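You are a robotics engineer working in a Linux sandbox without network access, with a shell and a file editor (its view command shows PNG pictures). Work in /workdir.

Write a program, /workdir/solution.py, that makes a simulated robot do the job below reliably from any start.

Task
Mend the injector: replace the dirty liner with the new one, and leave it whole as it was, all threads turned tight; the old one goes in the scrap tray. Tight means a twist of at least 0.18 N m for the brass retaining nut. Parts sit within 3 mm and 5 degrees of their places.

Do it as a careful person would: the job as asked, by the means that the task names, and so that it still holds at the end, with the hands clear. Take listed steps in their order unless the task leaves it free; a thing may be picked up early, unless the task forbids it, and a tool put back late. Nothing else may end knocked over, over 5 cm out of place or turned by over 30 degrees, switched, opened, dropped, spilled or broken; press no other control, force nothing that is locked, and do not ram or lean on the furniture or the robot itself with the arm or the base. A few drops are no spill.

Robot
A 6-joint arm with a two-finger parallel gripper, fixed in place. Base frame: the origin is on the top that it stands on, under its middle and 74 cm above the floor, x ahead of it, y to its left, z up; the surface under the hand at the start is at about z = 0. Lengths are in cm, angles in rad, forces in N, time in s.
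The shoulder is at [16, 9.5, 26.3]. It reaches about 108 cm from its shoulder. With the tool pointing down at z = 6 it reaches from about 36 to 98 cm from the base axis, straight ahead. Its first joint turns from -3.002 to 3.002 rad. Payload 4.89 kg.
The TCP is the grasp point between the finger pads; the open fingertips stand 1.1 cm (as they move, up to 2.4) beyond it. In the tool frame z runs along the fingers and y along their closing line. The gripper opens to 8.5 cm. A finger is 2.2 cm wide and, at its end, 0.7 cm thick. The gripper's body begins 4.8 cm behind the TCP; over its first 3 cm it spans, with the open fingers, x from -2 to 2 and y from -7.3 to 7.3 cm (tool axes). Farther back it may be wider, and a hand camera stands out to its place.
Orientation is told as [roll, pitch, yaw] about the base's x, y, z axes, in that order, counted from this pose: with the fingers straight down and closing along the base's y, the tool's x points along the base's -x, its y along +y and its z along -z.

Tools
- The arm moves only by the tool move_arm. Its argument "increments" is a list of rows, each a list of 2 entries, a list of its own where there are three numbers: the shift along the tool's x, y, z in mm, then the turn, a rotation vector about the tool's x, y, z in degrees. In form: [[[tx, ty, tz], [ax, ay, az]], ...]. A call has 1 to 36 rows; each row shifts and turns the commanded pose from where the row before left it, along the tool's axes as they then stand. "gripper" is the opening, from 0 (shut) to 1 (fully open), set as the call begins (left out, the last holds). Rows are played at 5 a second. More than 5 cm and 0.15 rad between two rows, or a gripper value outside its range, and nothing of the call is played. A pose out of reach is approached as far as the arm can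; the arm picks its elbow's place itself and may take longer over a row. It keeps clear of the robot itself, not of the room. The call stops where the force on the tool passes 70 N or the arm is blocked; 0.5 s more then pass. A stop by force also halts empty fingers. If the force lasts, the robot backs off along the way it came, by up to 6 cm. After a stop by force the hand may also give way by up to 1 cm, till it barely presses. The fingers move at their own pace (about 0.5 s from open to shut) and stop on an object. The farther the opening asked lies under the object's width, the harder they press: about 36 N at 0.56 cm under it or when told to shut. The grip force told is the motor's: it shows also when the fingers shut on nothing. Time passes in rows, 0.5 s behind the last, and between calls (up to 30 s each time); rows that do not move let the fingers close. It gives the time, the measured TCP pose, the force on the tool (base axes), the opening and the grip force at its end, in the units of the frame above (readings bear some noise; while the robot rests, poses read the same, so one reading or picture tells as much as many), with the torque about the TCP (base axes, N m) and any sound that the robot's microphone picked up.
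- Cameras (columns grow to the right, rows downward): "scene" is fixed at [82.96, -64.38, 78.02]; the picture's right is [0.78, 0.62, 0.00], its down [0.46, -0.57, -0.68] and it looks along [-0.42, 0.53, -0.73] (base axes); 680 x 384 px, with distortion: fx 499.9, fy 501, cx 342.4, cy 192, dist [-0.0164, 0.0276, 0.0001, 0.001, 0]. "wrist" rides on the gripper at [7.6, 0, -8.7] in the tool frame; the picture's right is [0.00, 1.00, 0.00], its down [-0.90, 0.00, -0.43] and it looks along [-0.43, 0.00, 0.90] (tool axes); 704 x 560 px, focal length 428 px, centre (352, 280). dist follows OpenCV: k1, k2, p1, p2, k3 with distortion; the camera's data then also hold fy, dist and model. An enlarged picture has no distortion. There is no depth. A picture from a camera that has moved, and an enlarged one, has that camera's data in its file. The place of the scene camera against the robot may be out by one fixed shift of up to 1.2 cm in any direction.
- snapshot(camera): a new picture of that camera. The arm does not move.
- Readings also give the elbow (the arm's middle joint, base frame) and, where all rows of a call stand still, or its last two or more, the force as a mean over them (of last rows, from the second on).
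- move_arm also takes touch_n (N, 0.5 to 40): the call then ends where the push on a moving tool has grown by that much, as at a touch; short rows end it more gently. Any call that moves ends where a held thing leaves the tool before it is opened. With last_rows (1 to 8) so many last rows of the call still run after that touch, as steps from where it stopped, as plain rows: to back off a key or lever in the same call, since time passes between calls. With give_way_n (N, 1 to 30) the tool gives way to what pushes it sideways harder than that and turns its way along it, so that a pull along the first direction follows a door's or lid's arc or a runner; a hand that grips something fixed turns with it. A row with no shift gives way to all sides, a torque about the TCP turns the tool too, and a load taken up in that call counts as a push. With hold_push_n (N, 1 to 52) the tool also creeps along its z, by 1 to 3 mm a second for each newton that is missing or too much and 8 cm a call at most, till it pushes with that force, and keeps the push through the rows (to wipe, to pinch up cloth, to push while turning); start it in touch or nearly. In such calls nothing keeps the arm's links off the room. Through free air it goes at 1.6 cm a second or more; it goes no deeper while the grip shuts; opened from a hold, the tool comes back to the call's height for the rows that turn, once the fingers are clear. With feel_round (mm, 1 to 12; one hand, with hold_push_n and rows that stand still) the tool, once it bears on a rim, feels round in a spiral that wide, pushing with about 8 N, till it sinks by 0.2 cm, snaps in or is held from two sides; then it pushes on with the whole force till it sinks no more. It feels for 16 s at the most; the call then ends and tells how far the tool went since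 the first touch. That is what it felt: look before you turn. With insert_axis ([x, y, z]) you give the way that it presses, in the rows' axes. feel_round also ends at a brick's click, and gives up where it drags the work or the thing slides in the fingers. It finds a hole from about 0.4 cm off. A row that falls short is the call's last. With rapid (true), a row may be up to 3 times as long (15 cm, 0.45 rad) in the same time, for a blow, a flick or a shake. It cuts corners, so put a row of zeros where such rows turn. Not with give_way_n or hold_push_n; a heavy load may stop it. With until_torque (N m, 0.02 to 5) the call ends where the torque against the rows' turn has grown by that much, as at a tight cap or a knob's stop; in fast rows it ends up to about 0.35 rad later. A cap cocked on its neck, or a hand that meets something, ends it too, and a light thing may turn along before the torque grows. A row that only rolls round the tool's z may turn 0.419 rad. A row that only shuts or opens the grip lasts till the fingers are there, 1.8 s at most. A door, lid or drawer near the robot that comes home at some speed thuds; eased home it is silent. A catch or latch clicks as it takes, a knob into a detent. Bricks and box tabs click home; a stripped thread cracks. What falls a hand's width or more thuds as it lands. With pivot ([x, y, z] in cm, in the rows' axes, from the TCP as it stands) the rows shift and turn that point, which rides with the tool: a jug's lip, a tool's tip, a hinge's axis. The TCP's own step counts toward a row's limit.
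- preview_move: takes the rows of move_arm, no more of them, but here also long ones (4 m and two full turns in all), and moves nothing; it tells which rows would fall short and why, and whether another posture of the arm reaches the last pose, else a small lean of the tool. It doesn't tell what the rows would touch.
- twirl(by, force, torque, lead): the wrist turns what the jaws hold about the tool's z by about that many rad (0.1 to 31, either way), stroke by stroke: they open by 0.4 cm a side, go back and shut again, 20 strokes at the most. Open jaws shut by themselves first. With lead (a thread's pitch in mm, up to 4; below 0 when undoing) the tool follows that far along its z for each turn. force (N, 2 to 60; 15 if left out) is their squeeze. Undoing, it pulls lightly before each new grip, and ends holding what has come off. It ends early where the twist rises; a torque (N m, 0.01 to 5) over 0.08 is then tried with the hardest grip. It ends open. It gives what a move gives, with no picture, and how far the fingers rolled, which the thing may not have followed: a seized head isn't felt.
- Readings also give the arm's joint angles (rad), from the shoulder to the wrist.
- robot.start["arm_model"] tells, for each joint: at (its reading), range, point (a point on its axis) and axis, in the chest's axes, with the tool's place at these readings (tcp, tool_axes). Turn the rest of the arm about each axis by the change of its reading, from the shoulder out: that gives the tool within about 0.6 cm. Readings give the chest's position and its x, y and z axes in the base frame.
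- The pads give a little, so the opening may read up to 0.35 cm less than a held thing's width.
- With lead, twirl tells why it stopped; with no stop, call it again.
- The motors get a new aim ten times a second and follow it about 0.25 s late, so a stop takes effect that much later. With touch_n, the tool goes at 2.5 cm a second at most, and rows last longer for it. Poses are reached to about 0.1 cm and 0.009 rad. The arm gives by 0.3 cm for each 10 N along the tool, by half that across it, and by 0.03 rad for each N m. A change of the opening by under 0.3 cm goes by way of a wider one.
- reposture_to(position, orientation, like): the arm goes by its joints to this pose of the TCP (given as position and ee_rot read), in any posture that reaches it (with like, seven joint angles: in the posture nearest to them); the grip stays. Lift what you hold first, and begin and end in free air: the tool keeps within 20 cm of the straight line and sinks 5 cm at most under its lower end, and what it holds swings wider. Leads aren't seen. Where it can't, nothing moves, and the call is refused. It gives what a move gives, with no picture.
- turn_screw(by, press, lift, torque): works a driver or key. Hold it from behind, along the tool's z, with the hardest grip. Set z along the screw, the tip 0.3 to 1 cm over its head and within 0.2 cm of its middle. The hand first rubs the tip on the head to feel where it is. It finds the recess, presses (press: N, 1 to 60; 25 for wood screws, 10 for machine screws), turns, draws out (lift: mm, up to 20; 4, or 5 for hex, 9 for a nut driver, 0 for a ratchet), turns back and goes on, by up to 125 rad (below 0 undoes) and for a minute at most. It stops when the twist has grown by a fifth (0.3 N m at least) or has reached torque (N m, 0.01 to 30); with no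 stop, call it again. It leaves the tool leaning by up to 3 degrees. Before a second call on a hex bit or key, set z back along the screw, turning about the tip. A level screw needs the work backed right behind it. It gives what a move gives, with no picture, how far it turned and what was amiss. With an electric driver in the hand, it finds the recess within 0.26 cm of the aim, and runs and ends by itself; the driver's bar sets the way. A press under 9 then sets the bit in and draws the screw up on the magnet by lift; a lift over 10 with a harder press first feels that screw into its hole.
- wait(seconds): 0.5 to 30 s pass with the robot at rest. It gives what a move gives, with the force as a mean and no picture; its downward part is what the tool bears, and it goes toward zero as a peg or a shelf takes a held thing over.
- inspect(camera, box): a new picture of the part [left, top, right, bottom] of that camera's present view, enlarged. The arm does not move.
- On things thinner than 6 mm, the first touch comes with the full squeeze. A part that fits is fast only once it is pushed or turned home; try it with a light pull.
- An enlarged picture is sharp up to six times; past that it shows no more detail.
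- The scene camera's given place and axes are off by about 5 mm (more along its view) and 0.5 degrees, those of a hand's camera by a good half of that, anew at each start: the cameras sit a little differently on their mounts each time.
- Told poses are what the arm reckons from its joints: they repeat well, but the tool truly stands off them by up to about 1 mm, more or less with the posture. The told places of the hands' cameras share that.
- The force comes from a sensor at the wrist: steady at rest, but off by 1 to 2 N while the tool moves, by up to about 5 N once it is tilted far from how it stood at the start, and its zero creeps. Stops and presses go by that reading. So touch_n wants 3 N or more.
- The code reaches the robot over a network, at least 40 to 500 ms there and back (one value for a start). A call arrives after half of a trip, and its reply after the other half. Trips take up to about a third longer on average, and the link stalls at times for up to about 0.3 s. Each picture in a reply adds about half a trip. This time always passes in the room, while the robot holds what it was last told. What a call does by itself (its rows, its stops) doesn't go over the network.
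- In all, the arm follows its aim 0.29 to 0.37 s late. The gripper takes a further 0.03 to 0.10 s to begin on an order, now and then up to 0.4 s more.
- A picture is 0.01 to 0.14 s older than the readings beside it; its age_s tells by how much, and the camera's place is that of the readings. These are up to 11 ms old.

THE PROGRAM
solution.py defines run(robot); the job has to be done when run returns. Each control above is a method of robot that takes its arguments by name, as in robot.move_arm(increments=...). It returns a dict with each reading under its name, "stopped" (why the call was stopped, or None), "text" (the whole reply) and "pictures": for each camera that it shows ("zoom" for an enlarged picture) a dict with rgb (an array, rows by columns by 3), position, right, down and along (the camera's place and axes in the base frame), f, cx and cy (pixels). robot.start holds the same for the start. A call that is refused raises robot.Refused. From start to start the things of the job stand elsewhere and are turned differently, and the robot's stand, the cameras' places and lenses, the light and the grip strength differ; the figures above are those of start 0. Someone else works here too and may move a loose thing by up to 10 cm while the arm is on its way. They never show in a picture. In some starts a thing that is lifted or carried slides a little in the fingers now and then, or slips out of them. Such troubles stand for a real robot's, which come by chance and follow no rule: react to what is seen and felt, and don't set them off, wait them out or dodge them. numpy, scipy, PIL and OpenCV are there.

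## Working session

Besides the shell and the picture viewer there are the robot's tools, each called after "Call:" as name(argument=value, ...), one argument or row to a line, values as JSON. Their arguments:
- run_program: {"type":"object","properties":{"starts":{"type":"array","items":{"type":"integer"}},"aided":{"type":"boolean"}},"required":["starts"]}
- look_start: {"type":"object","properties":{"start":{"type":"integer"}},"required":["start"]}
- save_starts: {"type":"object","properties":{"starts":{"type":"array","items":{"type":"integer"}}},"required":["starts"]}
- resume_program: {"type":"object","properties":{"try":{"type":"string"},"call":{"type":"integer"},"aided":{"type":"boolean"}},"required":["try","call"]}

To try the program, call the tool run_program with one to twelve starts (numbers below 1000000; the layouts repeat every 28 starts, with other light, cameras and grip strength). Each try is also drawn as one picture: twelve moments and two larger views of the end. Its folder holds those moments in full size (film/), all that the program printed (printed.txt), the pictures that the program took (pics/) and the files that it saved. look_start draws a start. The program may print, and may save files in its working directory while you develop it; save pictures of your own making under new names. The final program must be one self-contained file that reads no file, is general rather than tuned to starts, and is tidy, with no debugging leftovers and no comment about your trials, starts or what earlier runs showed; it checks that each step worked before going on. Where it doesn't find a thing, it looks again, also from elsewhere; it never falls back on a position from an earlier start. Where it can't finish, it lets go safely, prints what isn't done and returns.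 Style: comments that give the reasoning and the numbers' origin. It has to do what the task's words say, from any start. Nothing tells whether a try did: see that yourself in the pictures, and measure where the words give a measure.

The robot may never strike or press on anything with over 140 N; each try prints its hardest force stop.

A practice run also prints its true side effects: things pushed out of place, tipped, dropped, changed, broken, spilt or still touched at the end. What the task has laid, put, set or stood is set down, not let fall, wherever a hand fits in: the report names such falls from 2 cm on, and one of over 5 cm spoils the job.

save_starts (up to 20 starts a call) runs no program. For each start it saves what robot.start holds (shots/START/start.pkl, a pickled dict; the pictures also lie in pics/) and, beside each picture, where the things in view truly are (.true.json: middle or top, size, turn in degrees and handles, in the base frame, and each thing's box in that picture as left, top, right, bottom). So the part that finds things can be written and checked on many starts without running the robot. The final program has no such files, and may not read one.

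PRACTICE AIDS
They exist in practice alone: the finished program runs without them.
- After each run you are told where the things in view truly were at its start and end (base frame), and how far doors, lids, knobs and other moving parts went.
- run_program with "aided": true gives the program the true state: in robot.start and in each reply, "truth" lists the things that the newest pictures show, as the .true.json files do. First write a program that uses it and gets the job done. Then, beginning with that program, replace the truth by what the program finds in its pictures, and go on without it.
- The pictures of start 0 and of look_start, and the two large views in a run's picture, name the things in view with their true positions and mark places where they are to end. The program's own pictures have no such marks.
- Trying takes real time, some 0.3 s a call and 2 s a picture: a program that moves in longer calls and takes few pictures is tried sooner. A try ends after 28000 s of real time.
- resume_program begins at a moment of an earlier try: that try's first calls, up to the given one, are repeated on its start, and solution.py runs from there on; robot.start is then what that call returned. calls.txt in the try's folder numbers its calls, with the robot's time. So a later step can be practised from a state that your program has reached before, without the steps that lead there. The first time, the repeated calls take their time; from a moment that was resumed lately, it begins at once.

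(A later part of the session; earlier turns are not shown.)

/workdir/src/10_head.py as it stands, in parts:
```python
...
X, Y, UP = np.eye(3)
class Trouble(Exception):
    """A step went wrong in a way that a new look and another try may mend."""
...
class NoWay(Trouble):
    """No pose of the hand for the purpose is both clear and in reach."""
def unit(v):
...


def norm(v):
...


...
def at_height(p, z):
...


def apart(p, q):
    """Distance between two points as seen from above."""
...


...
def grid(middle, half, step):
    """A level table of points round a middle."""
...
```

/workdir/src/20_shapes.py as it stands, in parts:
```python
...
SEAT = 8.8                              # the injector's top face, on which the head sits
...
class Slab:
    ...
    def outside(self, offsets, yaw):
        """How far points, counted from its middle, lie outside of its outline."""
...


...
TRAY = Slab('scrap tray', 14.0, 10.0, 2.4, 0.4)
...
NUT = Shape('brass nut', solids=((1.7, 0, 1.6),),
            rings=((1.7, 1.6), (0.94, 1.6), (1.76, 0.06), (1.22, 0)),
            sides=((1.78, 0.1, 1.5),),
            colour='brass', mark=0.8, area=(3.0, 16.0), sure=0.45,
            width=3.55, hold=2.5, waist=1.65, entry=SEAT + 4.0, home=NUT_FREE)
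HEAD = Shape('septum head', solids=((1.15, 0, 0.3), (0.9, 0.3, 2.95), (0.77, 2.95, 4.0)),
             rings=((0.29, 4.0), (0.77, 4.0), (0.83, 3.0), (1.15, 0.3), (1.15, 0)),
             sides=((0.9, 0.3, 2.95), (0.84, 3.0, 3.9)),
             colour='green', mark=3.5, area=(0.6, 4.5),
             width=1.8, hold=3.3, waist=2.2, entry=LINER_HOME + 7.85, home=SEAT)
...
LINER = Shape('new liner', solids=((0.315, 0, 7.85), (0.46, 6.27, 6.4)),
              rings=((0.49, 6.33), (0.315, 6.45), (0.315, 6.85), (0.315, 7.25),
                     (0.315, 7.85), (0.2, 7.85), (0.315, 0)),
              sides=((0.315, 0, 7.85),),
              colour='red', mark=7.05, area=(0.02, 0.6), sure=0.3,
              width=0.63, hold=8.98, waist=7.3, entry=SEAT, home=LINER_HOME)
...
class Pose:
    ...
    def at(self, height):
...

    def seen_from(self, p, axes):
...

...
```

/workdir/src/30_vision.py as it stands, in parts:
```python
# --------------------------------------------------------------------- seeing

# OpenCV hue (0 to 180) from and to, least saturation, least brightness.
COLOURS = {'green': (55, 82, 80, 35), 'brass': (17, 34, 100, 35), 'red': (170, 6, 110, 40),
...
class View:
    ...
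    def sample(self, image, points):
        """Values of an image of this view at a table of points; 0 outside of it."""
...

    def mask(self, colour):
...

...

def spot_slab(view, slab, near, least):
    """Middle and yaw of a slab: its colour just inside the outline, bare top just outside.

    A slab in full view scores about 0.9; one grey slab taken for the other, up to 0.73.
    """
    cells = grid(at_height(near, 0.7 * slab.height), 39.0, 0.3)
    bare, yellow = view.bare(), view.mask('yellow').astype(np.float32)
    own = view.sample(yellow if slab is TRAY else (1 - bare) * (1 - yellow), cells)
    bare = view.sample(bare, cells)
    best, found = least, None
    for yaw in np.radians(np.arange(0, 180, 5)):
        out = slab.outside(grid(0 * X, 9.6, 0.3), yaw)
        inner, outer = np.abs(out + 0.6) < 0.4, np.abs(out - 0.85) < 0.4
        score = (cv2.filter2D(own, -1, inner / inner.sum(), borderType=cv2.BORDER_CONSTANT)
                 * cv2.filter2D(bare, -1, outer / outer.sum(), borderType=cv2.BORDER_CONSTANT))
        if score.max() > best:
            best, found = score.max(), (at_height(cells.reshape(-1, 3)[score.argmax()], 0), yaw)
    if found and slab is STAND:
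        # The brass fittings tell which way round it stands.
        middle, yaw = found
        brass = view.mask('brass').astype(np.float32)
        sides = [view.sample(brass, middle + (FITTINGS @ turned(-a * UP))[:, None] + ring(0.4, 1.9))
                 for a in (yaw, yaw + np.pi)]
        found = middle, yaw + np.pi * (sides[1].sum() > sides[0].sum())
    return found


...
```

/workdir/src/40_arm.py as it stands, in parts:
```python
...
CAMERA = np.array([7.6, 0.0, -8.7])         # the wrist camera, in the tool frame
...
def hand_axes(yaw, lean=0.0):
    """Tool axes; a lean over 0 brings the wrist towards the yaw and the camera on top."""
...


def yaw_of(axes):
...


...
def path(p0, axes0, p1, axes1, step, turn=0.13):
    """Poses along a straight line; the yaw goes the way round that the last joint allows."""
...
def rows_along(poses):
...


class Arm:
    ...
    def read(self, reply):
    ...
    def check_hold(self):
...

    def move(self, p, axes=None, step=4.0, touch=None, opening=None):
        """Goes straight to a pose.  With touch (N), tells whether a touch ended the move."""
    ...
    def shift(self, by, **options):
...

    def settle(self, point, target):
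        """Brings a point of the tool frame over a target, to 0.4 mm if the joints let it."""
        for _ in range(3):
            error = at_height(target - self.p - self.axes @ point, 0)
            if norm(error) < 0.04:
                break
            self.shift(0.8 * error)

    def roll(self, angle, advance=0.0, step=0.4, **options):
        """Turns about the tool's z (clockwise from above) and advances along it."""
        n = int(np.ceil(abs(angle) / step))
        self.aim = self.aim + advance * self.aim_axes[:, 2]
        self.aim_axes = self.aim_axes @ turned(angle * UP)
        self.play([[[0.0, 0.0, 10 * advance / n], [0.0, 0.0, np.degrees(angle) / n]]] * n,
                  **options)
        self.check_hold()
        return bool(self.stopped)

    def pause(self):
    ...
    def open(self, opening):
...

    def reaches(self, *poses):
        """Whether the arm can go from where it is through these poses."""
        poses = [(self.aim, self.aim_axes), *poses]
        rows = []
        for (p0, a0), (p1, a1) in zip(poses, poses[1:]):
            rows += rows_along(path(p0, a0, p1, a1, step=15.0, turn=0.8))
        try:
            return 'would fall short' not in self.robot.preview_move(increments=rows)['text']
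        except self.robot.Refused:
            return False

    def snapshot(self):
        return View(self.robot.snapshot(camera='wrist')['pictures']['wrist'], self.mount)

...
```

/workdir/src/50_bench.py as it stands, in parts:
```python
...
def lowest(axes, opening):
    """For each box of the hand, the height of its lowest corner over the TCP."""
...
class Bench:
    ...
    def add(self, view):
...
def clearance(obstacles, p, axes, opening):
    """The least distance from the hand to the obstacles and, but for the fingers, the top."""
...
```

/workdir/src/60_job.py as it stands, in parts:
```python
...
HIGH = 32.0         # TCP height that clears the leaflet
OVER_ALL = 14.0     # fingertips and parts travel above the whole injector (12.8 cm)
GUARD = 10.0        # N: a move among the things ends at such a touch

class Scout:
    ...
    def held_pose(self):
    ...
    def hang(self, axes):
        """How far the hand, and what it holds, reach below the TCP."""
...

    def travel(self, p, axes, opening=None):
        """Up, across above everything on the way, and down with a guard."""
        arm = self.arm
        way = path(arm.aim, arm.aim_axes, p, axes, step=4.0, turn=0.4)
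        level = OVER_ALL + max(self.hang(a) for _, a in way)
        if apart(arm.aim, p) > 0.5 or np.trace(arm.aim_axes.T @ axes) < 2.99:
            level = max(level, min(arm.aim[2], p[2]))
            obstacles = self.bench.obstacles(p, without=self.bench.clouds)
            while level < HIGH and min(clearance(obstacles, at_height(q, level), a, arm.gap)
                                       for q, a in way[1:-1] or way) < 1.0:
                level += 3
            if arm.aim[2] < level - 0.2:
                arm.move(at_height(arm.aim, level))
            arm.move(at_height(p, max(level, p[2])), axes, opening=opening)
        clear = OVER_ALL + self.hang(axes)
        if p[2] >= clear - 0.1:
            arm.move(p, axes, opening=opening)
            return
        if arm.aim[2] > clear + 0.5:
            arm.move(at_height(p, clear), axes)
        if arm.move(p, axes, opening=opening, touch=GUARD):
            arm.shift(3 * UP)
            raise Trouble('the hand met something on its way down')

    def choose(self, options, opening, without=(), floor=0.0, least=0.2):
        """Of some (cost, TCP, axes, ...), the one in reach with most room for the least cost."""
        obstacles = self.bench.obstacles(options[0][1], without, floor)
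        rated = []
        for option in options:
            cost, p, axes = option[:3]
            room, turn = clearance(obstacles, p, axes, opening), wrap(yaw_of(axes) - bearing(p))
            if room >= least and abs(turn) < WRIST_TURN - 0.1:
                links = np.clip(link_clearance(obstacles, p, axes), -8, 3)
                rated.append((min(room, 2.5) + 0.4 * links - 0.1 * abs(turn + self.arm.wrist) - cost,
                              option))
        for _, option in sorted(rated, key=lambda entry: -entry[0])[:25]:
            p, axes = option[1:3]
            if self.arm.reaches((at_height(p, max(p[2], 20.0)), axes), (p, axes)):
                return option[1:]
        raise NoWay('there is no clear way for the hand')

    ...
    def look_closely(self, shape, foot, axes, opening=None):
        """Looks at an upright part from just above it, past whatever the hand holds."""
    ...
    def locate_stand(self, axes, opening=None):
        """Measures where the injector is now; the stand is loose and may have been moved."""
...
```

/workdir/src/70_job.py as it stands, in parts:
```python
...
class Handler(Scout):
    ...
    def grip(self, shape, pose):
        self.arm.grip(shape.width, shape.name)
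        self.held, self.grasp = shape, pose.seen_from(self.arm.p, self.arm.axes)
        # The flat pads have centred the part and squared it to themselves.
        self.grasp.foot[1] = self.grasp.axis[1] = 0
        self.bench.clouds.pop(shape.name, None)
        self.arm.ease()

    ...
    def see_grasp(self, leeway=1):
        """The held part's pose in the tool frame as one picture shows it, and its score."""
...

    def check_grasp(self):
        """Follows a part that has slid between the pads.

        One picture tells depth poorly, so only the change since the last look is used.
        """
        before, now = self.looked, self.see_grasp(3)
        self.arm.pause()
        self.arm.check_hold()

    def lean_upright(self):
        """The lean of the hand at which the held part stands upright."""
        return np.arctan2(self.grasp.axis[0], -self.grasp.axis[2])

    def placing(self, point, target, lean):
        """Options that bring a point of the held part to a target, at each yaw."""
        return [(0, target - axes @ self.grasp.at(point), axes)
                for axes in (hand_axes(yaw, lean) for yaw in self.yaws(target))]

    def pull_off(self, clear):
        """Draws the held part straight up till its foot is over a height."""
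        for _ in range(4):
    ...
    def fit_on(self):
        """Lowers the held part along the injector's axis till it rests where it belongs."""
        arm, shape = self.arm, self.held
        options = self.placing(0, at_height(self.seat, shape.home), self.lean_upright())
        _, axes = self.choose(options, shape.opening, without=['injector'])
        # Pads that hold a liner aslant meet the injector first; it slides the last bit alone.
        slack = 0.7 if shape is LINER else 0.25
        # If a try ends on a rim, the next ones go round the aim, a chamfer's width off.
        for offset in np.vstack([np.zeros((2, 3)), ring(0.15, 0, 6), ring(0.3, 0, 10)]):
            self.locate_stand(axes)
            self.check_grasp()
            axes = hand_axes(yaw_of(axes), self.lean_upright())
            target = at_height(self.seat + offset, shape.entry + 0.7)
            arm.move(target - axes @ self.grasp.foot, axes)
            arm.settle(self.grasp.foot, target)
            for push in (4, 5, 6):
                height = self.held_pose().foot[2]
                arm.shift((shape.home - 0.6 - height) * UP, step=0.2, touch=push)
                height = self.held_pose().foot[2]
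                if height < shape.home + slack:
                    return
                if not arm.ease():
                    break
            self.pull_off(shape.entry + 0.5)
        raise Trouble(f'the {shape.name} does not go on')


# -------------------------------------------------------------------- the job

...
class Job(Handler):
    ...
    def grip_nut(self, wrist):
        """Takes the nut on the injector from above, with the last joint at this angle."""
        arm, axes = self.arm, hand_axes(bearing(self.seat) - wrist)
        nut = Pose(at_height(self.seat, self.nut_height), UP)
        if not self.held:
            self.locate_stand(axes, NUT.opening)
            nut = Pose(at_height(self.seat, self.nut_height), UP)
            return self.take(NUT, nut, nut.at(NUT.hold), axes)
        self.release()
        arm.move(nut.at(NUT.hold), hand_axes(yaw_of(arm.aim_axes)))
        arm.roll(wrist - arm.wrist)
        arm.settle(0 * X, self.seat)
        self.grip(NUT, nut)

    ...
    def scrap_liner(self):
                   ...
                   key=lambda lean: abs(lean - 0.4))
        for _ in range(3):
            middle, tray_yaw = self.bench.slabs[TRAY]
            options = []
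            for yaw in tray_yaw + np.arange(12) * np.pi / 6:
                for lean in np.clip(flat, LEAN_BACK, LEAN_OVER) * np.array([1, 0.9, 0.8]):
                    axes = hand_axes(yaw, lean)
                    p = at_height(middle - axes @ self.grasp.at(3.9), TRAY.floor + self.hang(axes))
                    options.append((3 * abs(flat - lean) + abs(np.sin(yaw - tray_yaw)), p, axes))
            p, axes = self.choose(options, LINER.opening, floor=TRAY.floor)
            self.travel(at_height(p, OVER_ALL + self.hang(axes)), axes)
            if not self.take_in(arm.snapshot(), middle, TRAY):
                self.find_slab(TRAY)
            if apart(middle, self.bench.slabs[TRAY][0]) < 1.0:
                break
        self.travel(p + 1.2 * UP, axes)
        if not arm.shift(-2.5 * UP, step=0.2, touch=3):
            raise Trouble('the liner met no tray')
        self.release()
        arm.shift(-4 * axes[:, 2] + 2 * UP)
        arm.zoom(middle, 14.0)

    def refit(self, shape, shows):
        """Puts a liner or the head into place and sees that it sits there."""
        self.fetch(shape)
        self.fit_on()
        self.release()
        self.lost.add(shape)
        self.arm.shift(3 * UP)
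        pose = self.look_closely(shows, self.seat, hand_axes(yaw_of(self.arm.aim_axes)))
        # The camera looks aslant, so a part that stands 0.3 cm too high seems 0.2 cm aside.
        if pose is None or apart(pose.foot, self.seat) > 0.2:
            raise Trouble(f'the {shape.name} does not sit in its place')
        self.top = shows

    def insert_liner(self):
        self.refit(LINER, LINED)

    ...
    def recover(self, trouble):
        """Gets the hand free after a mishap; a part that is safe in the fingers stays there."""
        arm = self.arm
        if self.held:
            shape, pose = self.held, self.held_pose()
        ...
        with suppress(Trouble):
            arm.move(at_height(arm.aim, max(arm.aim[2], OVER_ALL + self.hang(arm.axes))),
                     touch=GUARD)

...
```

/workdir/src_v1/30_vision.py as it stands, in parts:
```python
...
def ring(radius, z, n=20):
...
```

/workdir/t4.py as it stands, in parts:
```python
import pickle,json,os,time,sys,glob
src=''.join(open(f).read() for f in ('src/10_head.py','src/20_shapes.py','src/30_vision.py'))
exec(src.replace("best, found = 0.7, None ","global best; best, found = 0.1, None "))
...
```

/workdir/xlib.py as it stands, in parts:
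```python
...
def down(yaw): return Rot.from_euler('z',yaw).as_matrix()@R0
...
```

```bash
cd /workdir && awk '/=== scrap/{f=1} /=== insert/{f=0} f' runs/012_start0/log.txt | grep -v -E 'preview|inspect|fit|see_gr' | sed -E 's/ rot\[[^]]*\]//; s/ gf[0-9.]*//' | cut -c1-175 | tail -n 26 | head -20; awk '/=== refit_nut/{f=1} f' runs/012_start0/log.txt | grep -E '#' | sed -E 's/ rot\[[^]]*\]//; s/ gf[0-9.]*//' | cut -c1-175 | tail -n 26
```

```text
  #130 t190.7 n3 d[  0.    0.  -90.6] r[0. 0. 0.] {} p[66.97, -19.37, 22.98] F[0.3, 0.0, -0.5] Tz0.0 gap0.63 j6 -0.59 
  #131 t192.2 n4 d[155.5   0.8   0.2] r[-0.  0. 10.] {} p[51.42, -19.3, 22.94] F[0.5, -0.5, 0.3] Tz0.02 gap0.63 j6 -0.56 
  #132 t194.1 n1 d[-0.1  0.  32. ] r[0. 0. 0.] {'touch_n': 10.0} p[51.43, -19.36, 19.77] F[0.4, -0.2, 0.4] Tz0.03 gap0.63 j6 -0.562 
  #135 t195.9 n2 d[0. 0. 0.] r[0. 0. 0.] {} p[51.43, -19.36, 19.77] F[0.3, -0.32, 0.48] Tz0.03 gap0.63 j6 -0.562 
check_grasp -> None new liner grasp [-0.053  0.     8.94 ] [ 0.003  0.    -1.   ]
  #136 t196.8 n1 d[25.1  0.1 13.1] r[0. 0. 0.] {} p[48.97, -19.07, 18.46] F[0.6, 0.0, 0.6] Tz0.03 gap0.63 j6 -0.59 
  #137 t197.7 n1 d[0.2 0.6 0. ] r[0. 0. 0.] {} p[48.92, -18.98, 18.43] F[0.6, 0.0, 0.4] Tz0.03 gap0.63 j6 -0.59 
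  #138 t198.6 n1 d[-0.4 -0.  -0. ] r[0. 0. 0.] {} p[48.92, -18.98, 18.44] F[0.6, 0.0, 0.4] Tz0.02 gap0.63 j6 -0.59 
  #139 t199.5 n1 d[-0.4 -0.  -0. ] r[-0.  0. -0.] {} p[49.05, -19.0, 18.44] F[-0.3, -0.2, 0.3] Tz0.01 gap0.63 j6 -0.588 
  #140 t201.4 n36 d[-0.2  0.  71.1] r[0. 0. 0.] {'touch_n': 4} p[49.02, -19.02, 17.61] F[-0.2, -0.3, 0.6] Tz0.03 gap0.63 j6 -0.588 ['stopped in row 7: the force on the tool ch
  #141 t202.5 n2 d[0. 0. 0.] r[0. 0. 0.] {} p[49.02, -19.02, 17.61] F[0.06, -0.27, 0.3] Tz0.02 gap0.63 j6 -0.59 
  #142 t203.8 n3 d[  0.    0.  -11.3] r[0. 0. 0.] {'touch_n': 7} p[49.0, -19.01, 18.75] F[0.3, -0.5, 0.1] Tz0.0 gap0.63 j6 -0.59 
  #143 t204.9 n2 d[  0.1   0.  -42. ] r[0. 0. 0.] {} p[48.96, -18.98, 22.97] F[0.3, -0.1, 0.3] Tz-0.01 gap0.63 j6 -0.59 
  #144 t205.8 n1 d[-24.3  -0.5  -0.1] r[0. 0. 0.] {} p[51.46, -19.29, 22.87] F[0.0, -0.8, 0.2] Tz0.02 gap0.63 j6 -0.56 
  #145 t207.8 n1 d[-0.1  0.  32. ] r[0. 0. 0.] {'touch_n': 10.0} p[51.46, -19.29, 19.77] F[0.0, -0.2, 0.2] Tz0.03 gap0.63 j6 -0.56 
  #148 t209.6 n2 d[0. 0. 0.] r[0. 0. 0.] {} p[51.46, -19.29, 19.77] F[0.34, -0.32, 0.5] Tz0.04 gap0.63 j6 -0.56 
check_grasp -> None new liner grasp [-0.053  0.     8.94 ] [ 0.003  0.    -1.   ]
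  #149 t210.4 n1 d[25.   0.  13.1] r[0. 0. 0.] {} p[48.94, -19.1, 18.45] F[0.6, -0.2, 0.6] Tz0.02 gap0.63 j6 -0.592 
  #150 t211.3 n1 d[0.  0.9 0. ] r[-0.  0. -0.] {} p[48.95, -18.94, 18.43] F[0.7, -0.3, 0.0] Tz0.01 gap0.63 j6 -0.588 
  #151 t212.2 n1 d[-0.2 -0.3 -0. ] r[0. 0. 0.] {} p[48.95, -18.95, 18.43] F[0.7, 0.0, 0.2] Tz0.01 gap0.63 j6 -0.588 
  #217 t308.9 n14 d[0. 0. 0.] r[   0.    0. -315.] {} p[48.88, -19.04, 11.08] F[-0.2, -0.4, 0.2] Tz0.01 gap5.21 j6 -2.698 
  #218 t309.8 n1 d[-0.3 -0.5  0. ] r[0. 0. 0.] {} p[48.97, -18.97, 11.05] F[0.2, -0.2, 0.0] Tz0.02 gap5.21 j6 -2.697 
  #219 t310.7 n1 d[-0.   0.4  0. ] r[0. 0. 0.] {} p[48.88, -19.04, 11.05] F[0.1, -0.1, 0.3] Tz0.03 gap5.21 j6 -2.698 
  #220 t311.6 n1 d[-0.3 -0.5  0. ] r[0. 0. 0.] {} p[48.9, -18.9, 11.04] F[0.2, 0.0, 0.0] Tz0.02 gap5.21 j6 -2.697 
  #221 t313.6 n2 d[0. 0. 0.] r[0. 0. 0.] {'gripper': 0.335} p[48.86, -18.95, 11.05] F[-2.45, -1.98, 0.45] Tz0.02 gap3.56 j6 -2.695 
  #222 t314.5 n1 d[0.1 0.5 0. ] r[0. 0. 0.] {} p[48.86, -18.95, 11.05] F[-0.6, -0.4, 0.1] Tz0.01 gap3.56 j6 -2.697 
  #223 t315.4 n1 d[0.  0.  0.5] r[0. 0. 0.] {} p[48.86, -18.95, 11.05] F[-1.1, 0.2, 2.7] Tz0.01 gap3.56 j6 -2.697 
  #224 t322.1 n22 d[0.  0.  1.7] r[  0.   0. 315.] {'until_torque': 0.1} p[48.81, -18.99, 10.87] F[-3.4, -1.2, 3.0] Tz0.04 gap3.56 j6 2.801 
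  #225 t323.6 n1 d[0. 0. 0.] r[0. 0. 0.] {'gripper': 0.606} p[48.81, -19.0, 10.87] F[0.13, -0.29, 0.38] Tz0.01 gap5.21 j6 2.806 
  #226 t324.5 n1 d[ 0.2  0.4 -0.5] r[0. 0. 0.] {} p[48.81, -19.0, 10.87] F[0.2, -0.3, 0.3] Tz0.02 gap5.21 j6 2.798 
  #227 t328.0 n14 d[0. 0. 0.] r[   0.    0. -315.] {} p[48.84, -19.01, 10.82] F[0.6, -0.1, 0.0] Tz0.02 gap5.21 j6 -2.705 
  #228 t328.9 n1 d[ 0.1 -0.7  0. ] r[0. 0. 0.] {} p[48.93, -18.95, 10.82] F[-0.1, -0.3, 0.3] Tz0.02 gap5.21 j6 -2.7 
  #229 t330.8 n2 d[0. 0. 0.] r[0. 0. 0.] {'gripper': 0.335} p[48.88, -18.97, 10.83] F[-0.77, -0.59, 0.64] Tz0.0 gap3.56 j6 -2.7 
  #230 t331.7 n1 d[0.  0.  0.5] r[0. 0. 0.] {} p[48.88, -18.97, 10.83] F[0.5, -0.2, 0.1] Tz0.01 gap3.56 j6 -2.7 
  #231 t343.2 n36 d[0.  0.  0.9] r[  0.   0. 164.] {'until_torque': 0.1} p[48.93, -19.06, 10.73] F[-1.6, -0.6, 1.8] Tz-0.02 gap3.56 j6 0.173 
  #232 t350.6 n33 d[0.  0.  0.8] r[  0.   0. 151.] {'until_torque': 0.1} p[48.88, -19.04, 10.68] F[0.2, -0.3, 0.3] Tz-0.09 gap3.56 j6 1.796 ['stopped in row 21: the torque gre
  #233 t351.5 n1 d[0. 0. 0.] r[0. 0. 2.] {} p[48.88, -19.04, 10.68] F[0.0, -0.3, 0.0] Tz0.14 gap3.56 j6 1.824 
  #234 t352.4 n1 d[0. 0. 0.] r[0. 0. 2.] {} p[48.88, -19.04, 10.68] F[-0.2, 0.1, 1.6] Tz0.17 gap3.56 j6 1.861 
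  #235 t353.3 n1 d[0. 0. 0.] r[0. 0. 2.] {} p[48.88, -19.04, 10.68] F[-0.2, 0.0, 0.4] Tz0.23 gap3.56 j6 1.901 
  #236 t354.2 n1 d[0. 0. 0.] r[0. 0. 2.] {} p[48.88, -19.04, 10.68] F[-0.6, 0.1, 0.5] Tz0.33 gap3.56 j6 1.939 
  #237 t355.1 n1 d[0. 0. 0.] r[0. 0. 2.] {} p[48.88, -19.04, 10.68] F[-0.4, 0.3, 0.4] Tz0.4 gap3.56 j6 1.972 
  #238 t356.2 n1 d[0. 0. 0.] r[0. 0. 0.] {'gripper': 0.606} p[48.87, -19.04, 10.7] F[0.22, -0.19, 0.32] Tz0.02 gap5.21 j6 1.986 
  #239 t357.3 n2 d[  0.2  -0.3 -61.7] r[ 0.  0. -0.] {} p[48.94, -18.97, 16.86] F[0.3, -0.2, 0.0] Tz0.01 gap5.21 j6 1.988 
  #240 inspect
  #241 inspect
  #242 t359.2 n3 d[ -0.6  -0.  -81.6] r[0. 0. 0.] {} p[48.91, -18.94, 25.0] F[0.3, 0.1, 0.1] Tz-0.01 gap5.21 j6 1.988 
```

```bash
cd /workdir && cat > ed.py <<'E'
def sub(f,*pairs):
    s=open('src/'+f).read()
    for a,b in zip(pairs[::2],pairs[1::2]):
        assert s.count(a)==1,(f,s.count(a),a)
        s=s.replace(a,b)
    open('src/'+f,'w').write(s)
def between(f,a,b,new):
    s=open('src/'+f).read(); assert s.count(a)==1,(a,s.count(a)); i=s.index(a); j=s.index(b,i+1) if b else len(s)
    open('src/'+f,'w').write(s[:i]+new+s[j:])
E
python3 - <<'E'
from ed import *
between('30_vision.py','def spot_slab(','    for yaw in np.radians','''def spot_slab(view, slab, near, least):
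    """Middle and yaw of a slab: its colour just inside the outline, bare top just outside.

    A slab in full view scores about 0.9; one grey slab taken for the other, up to 0.73.
    """
    cells = grid(at_height(near, 0.7 * slab.height), 39.0, 0.3)
    bare, yellow = view.bare(), view.mask('yellow').astype(np.float32)
    inside, around = (1 - bare) * (1 - yellow), bare
    if slab is TRAY:    # nothing else is like it, so the fingers may hide a third of it
        inside, around, least = yellow, 1 - yellow, least - 0.2
    inside, around = view.sample(inside, cells), view.sample(around, cells)
    best, found = least, None
''')
sub('30_vision.py',"cv2.filter2D(own, -1","cv2.filter2D(inside, -1","cv2.filter2D(bare, -1","cv2.filter2D(around, -1")
between('40_arm.py','    def settle(','    def roll(','''    def settle(self, point, target, tries=6):
        """Brings a point of the tool frame over a target, to 0.4 mm if the joints let it."""
        for _ in range(tries):
            error = at_height(target - self.p - self.axes @ point, 0)
            if norm(error) < 0.04:
                break
            self.shift(0.7 * error)

''')
between('40_arm.py','    def reaches(','    def snapshot(','''    def reaches(self, poses):
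        """Whether the arm can go from where it is through these poses."""
        poses = [(self.aim, self.aim_axes), *poses]
        for step in (6.0, 12.0, 40.0):      # as finely as the 36 rows of a preview allow
            rows = [row for (p0, a0), (p1, a1) in zip(poses, poses[1:])
                    for row in rows_along(path(p0, a0, p1, a1, step, step / 20))]
            if len(rows) <= 36:
                break
        try:
            return 'would fall short' not in self.robot.preview_move(increments=rows)['text']
        except self.robot.Refused:
            return False

''')
sub('60_job.py','''OVER_ALL = 14.0     # fingertips and parts travel above the whole injector (12.8 cm)
''','')
between('60_job.py','    def travel(','    def choose(','''    def over_all(self, axes):
        """The TCP height at which hand and load pass over the injector and all lower things."""
        stack = HEAD.length + NUT.length if self.lost else self.top.length
        return SEAT + stack + 1.2 + self.hang(axes)

    def route(self, p, axes):
        """Poses that lead up, across above everything on the way, and down.

        Near its own base the arm has few turns of the wrist to spare, so the second
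        choice is to make the turn above the injector.
        """
        arm = self.arm
        if apart(arm.aim, p) < 0.5 and np.trace(arm.aim_axes.T @ axes) > 2.99:
            return [(p, axes)] if arm.reaches([(p, axes)]) else None
        obstacles = self.bench.obstacles(p, without=self.bench.clouds)
        for via in ([], [(self.seat, arm.aim_axes), (self.seat, axes)]):
            stops = [(arm.aim, arm.aim_axes), *via, (p, axes)]
            way = [pose for a, b in zip(stops, stops[1:]) for pose in path(*a, *b, 4.0, 0.4)]
            level = max(max(self.over_all(a) for _, a in way), min(arm.aim[2], p[2]))
            while level < HIGH and min(clearance(obstacles, at_height(q, level), a, arm.gap)
                                       for q, a in way[1:-1] or way) < 1.0:
                level += 3
            poses = [(at_height(q, level), a) for q, a in stops[arm.aim[2] > level - 0.2:-1]]
            poses += [(at_height(p, level), axes)] * (level > p[2] + 0.2) + [(p, axes)]
            if arm.reaches(poses):
                return poses
        return None

    def travel(self, p, axes, opening=None):
        """Follows a route; among the things the hand goes down slowly and with a guard."""
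        arm, poses = self.arm, self.route(p, axes)
        if poses is None:
            raise NoWay(f'{np.round(p, 1)} is out of reach')
        for pose in poses[:-1]:
            arm.move(*pose)
        clear = self.over_all(axes)
        if p[2] > clear - 0.3:
            arm.move(p, axes, opening=opening)
            return
        if arm.aim[2] > clear + 0.5:
            arm.move(at_height(p, clear), axes)
        if arm.move(p, axes, opening=opening, touch=GUARD):
            raise Trouble('the hand met something on its way down')

''')
sub('60_job.py','''            p, axes = option[1:3]
            if self.arm.reaches((at_height(p, max(p[2], 20.0)), axes), (p, axes)):
''','''            if self.route(*option[1:3]):
''')
between('70_job.py','    def check_grasp(','    def lean_upright(','''    def check_grasp(self):
        """Follows a part that has slid between the pads.

        One picture tells depth poorly, so what counts is whether the part's ends have
        moved across the line of sight since the last look.
        """
        before, now = self.looked, self.see_grasp(3)
        if now.score < 0.6 * before.score:
            self.arm.pause()
            self.arm.check_hold()
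            return
        moves = [norm(np.cross(now.at(z) - before.at(z), unit(before.at(z) - CAMERA))[1:2])
                 for z in (0, self.held.length)]
        if max(moves) > 0.18:
            change = X + UP     # the pads leave no play across them
            self.grasp = Pose(self.grasp.foot + change * (now.foot - before.foot),
                              unit(self.grasp.axis + change * (now.axis - before.axis)))
            self.looked = now

''')
between('70_job.py',"        # If a try ends on a rim","\n\n# ------","""        # If a try ends on a rim, the next ones go round the aim, a chamfer's width off.
        offsets = np.vstack([np.zeros((2, 3)), ring(0.15, 0, 6), ring(0.3, 0, 10)])
        for attempt, offset in enumerate(offsets):
            if attempt % 6 == 0:
                self.locate_stand(axes)
            self.check_grasp()
            axes = hand_axes(yaw_of(axes), self.lean_upright())
            target = at_height(self.seat + offset, shape.entry + 0.6)
            arm.move(target - axes @ self.grasp.foot, axes)
            arm.settle(self.grasp.foot, target)
            for push in (4, 6):
                arm.shift((shape.home - 0.6 - self.held_pose().foot[2]) * UP, step=0.2, touch=push)
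                height = self.held_pose().foot[2]
                if height < shape.home + slack:
                    return
                if height > shape.entry - 0.4:
                    break
                arm.settle(self.grasp.foot, target, tries=2)
            self.pull_off(shape.entry + 0.2)
        raise Trouble(f'the {shape.name} does not go on')
""")
sub('70_job.py',"        arm.settle(0 * X, self.seat)\n","        arm.settle(0 * X, self.seat, tries=1)\n",
"self.travel(at_height(p, OVER_ALL + self.hang(axes)), axes)","self.travel(at_height(p, self.over_all(axes)), axes)",
"""        if not arm.shift(-2.5 * UP, step=0.2, touch=3):
            raise Trouble('the liner met no tray')
""","""        # A liner that meets the floor aslant swings flat between the pads.
        arm.move(at_height(p, TRAY.floor + 0.1 - lowest(axes, LINER.width)[0]), step=0.2, touch=3)
""",
"options.append((3 * abs(flat - lean) +","options.append((8 * abs(flat - lean) +",
"""            arm.move(at_height(arm.aim, max(arm.aim[2], OVER_ALL + self.hang(arm.axes))),
                     touch=GUARD)""","""            arm.move(at_height(arm.aim, max(arm.aim[2], self.over_all(arm.axes))), touch=GUARD)""",
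"""        self.top = shows

""","""        self.top = shows
        self.lost.discard(shape)

""",
"""        self.lost.add(shape)
        self.arm.shift(3 * UP)
        pose = self.look_closely(shows, self.seat, hand_axes(yaw_of(self.arm.aim_axes)))
""","""        self.top = shows
        self.arm.shift(3 * UP)
        pose = self.look_closely(shows, self.seat, hand_axes(yaw_of(self.arm.aim_axes)))
""",
"""            raise Trouble(f'the {shape.name} does not sit in its place')
        self.top = shows
        self.lost.discard(shape)
""","""            self.lost.add(shape)
            raise Trouble(f'the {shape.name} does not sit in its place')
""",
"""        self.held, self.grasp = shape, pose.seen_from(self.arm.p, self.arm.axes)
""","""        self.held, self.grasp = shape, pose.seen_from(self.arm.p, self.arm.axes)
        self.lost.discard(shape)
""")
E
sh build.sh; python3 -c "import solution"; rm -f log.txt
cat > rep.sh <<'E'
# usage: rep.sh 013  -> short report of each run
for d in runs/$1_*; do echo "== $d $(grep -c '#' $d/log.txt) calls"; grep -E '^>>>|Traceback|Error|left the|sound|heard' $d/log.txt | cut -c1-${2:-200}; done
E
```

```text
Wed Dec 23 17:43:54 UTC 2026
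```

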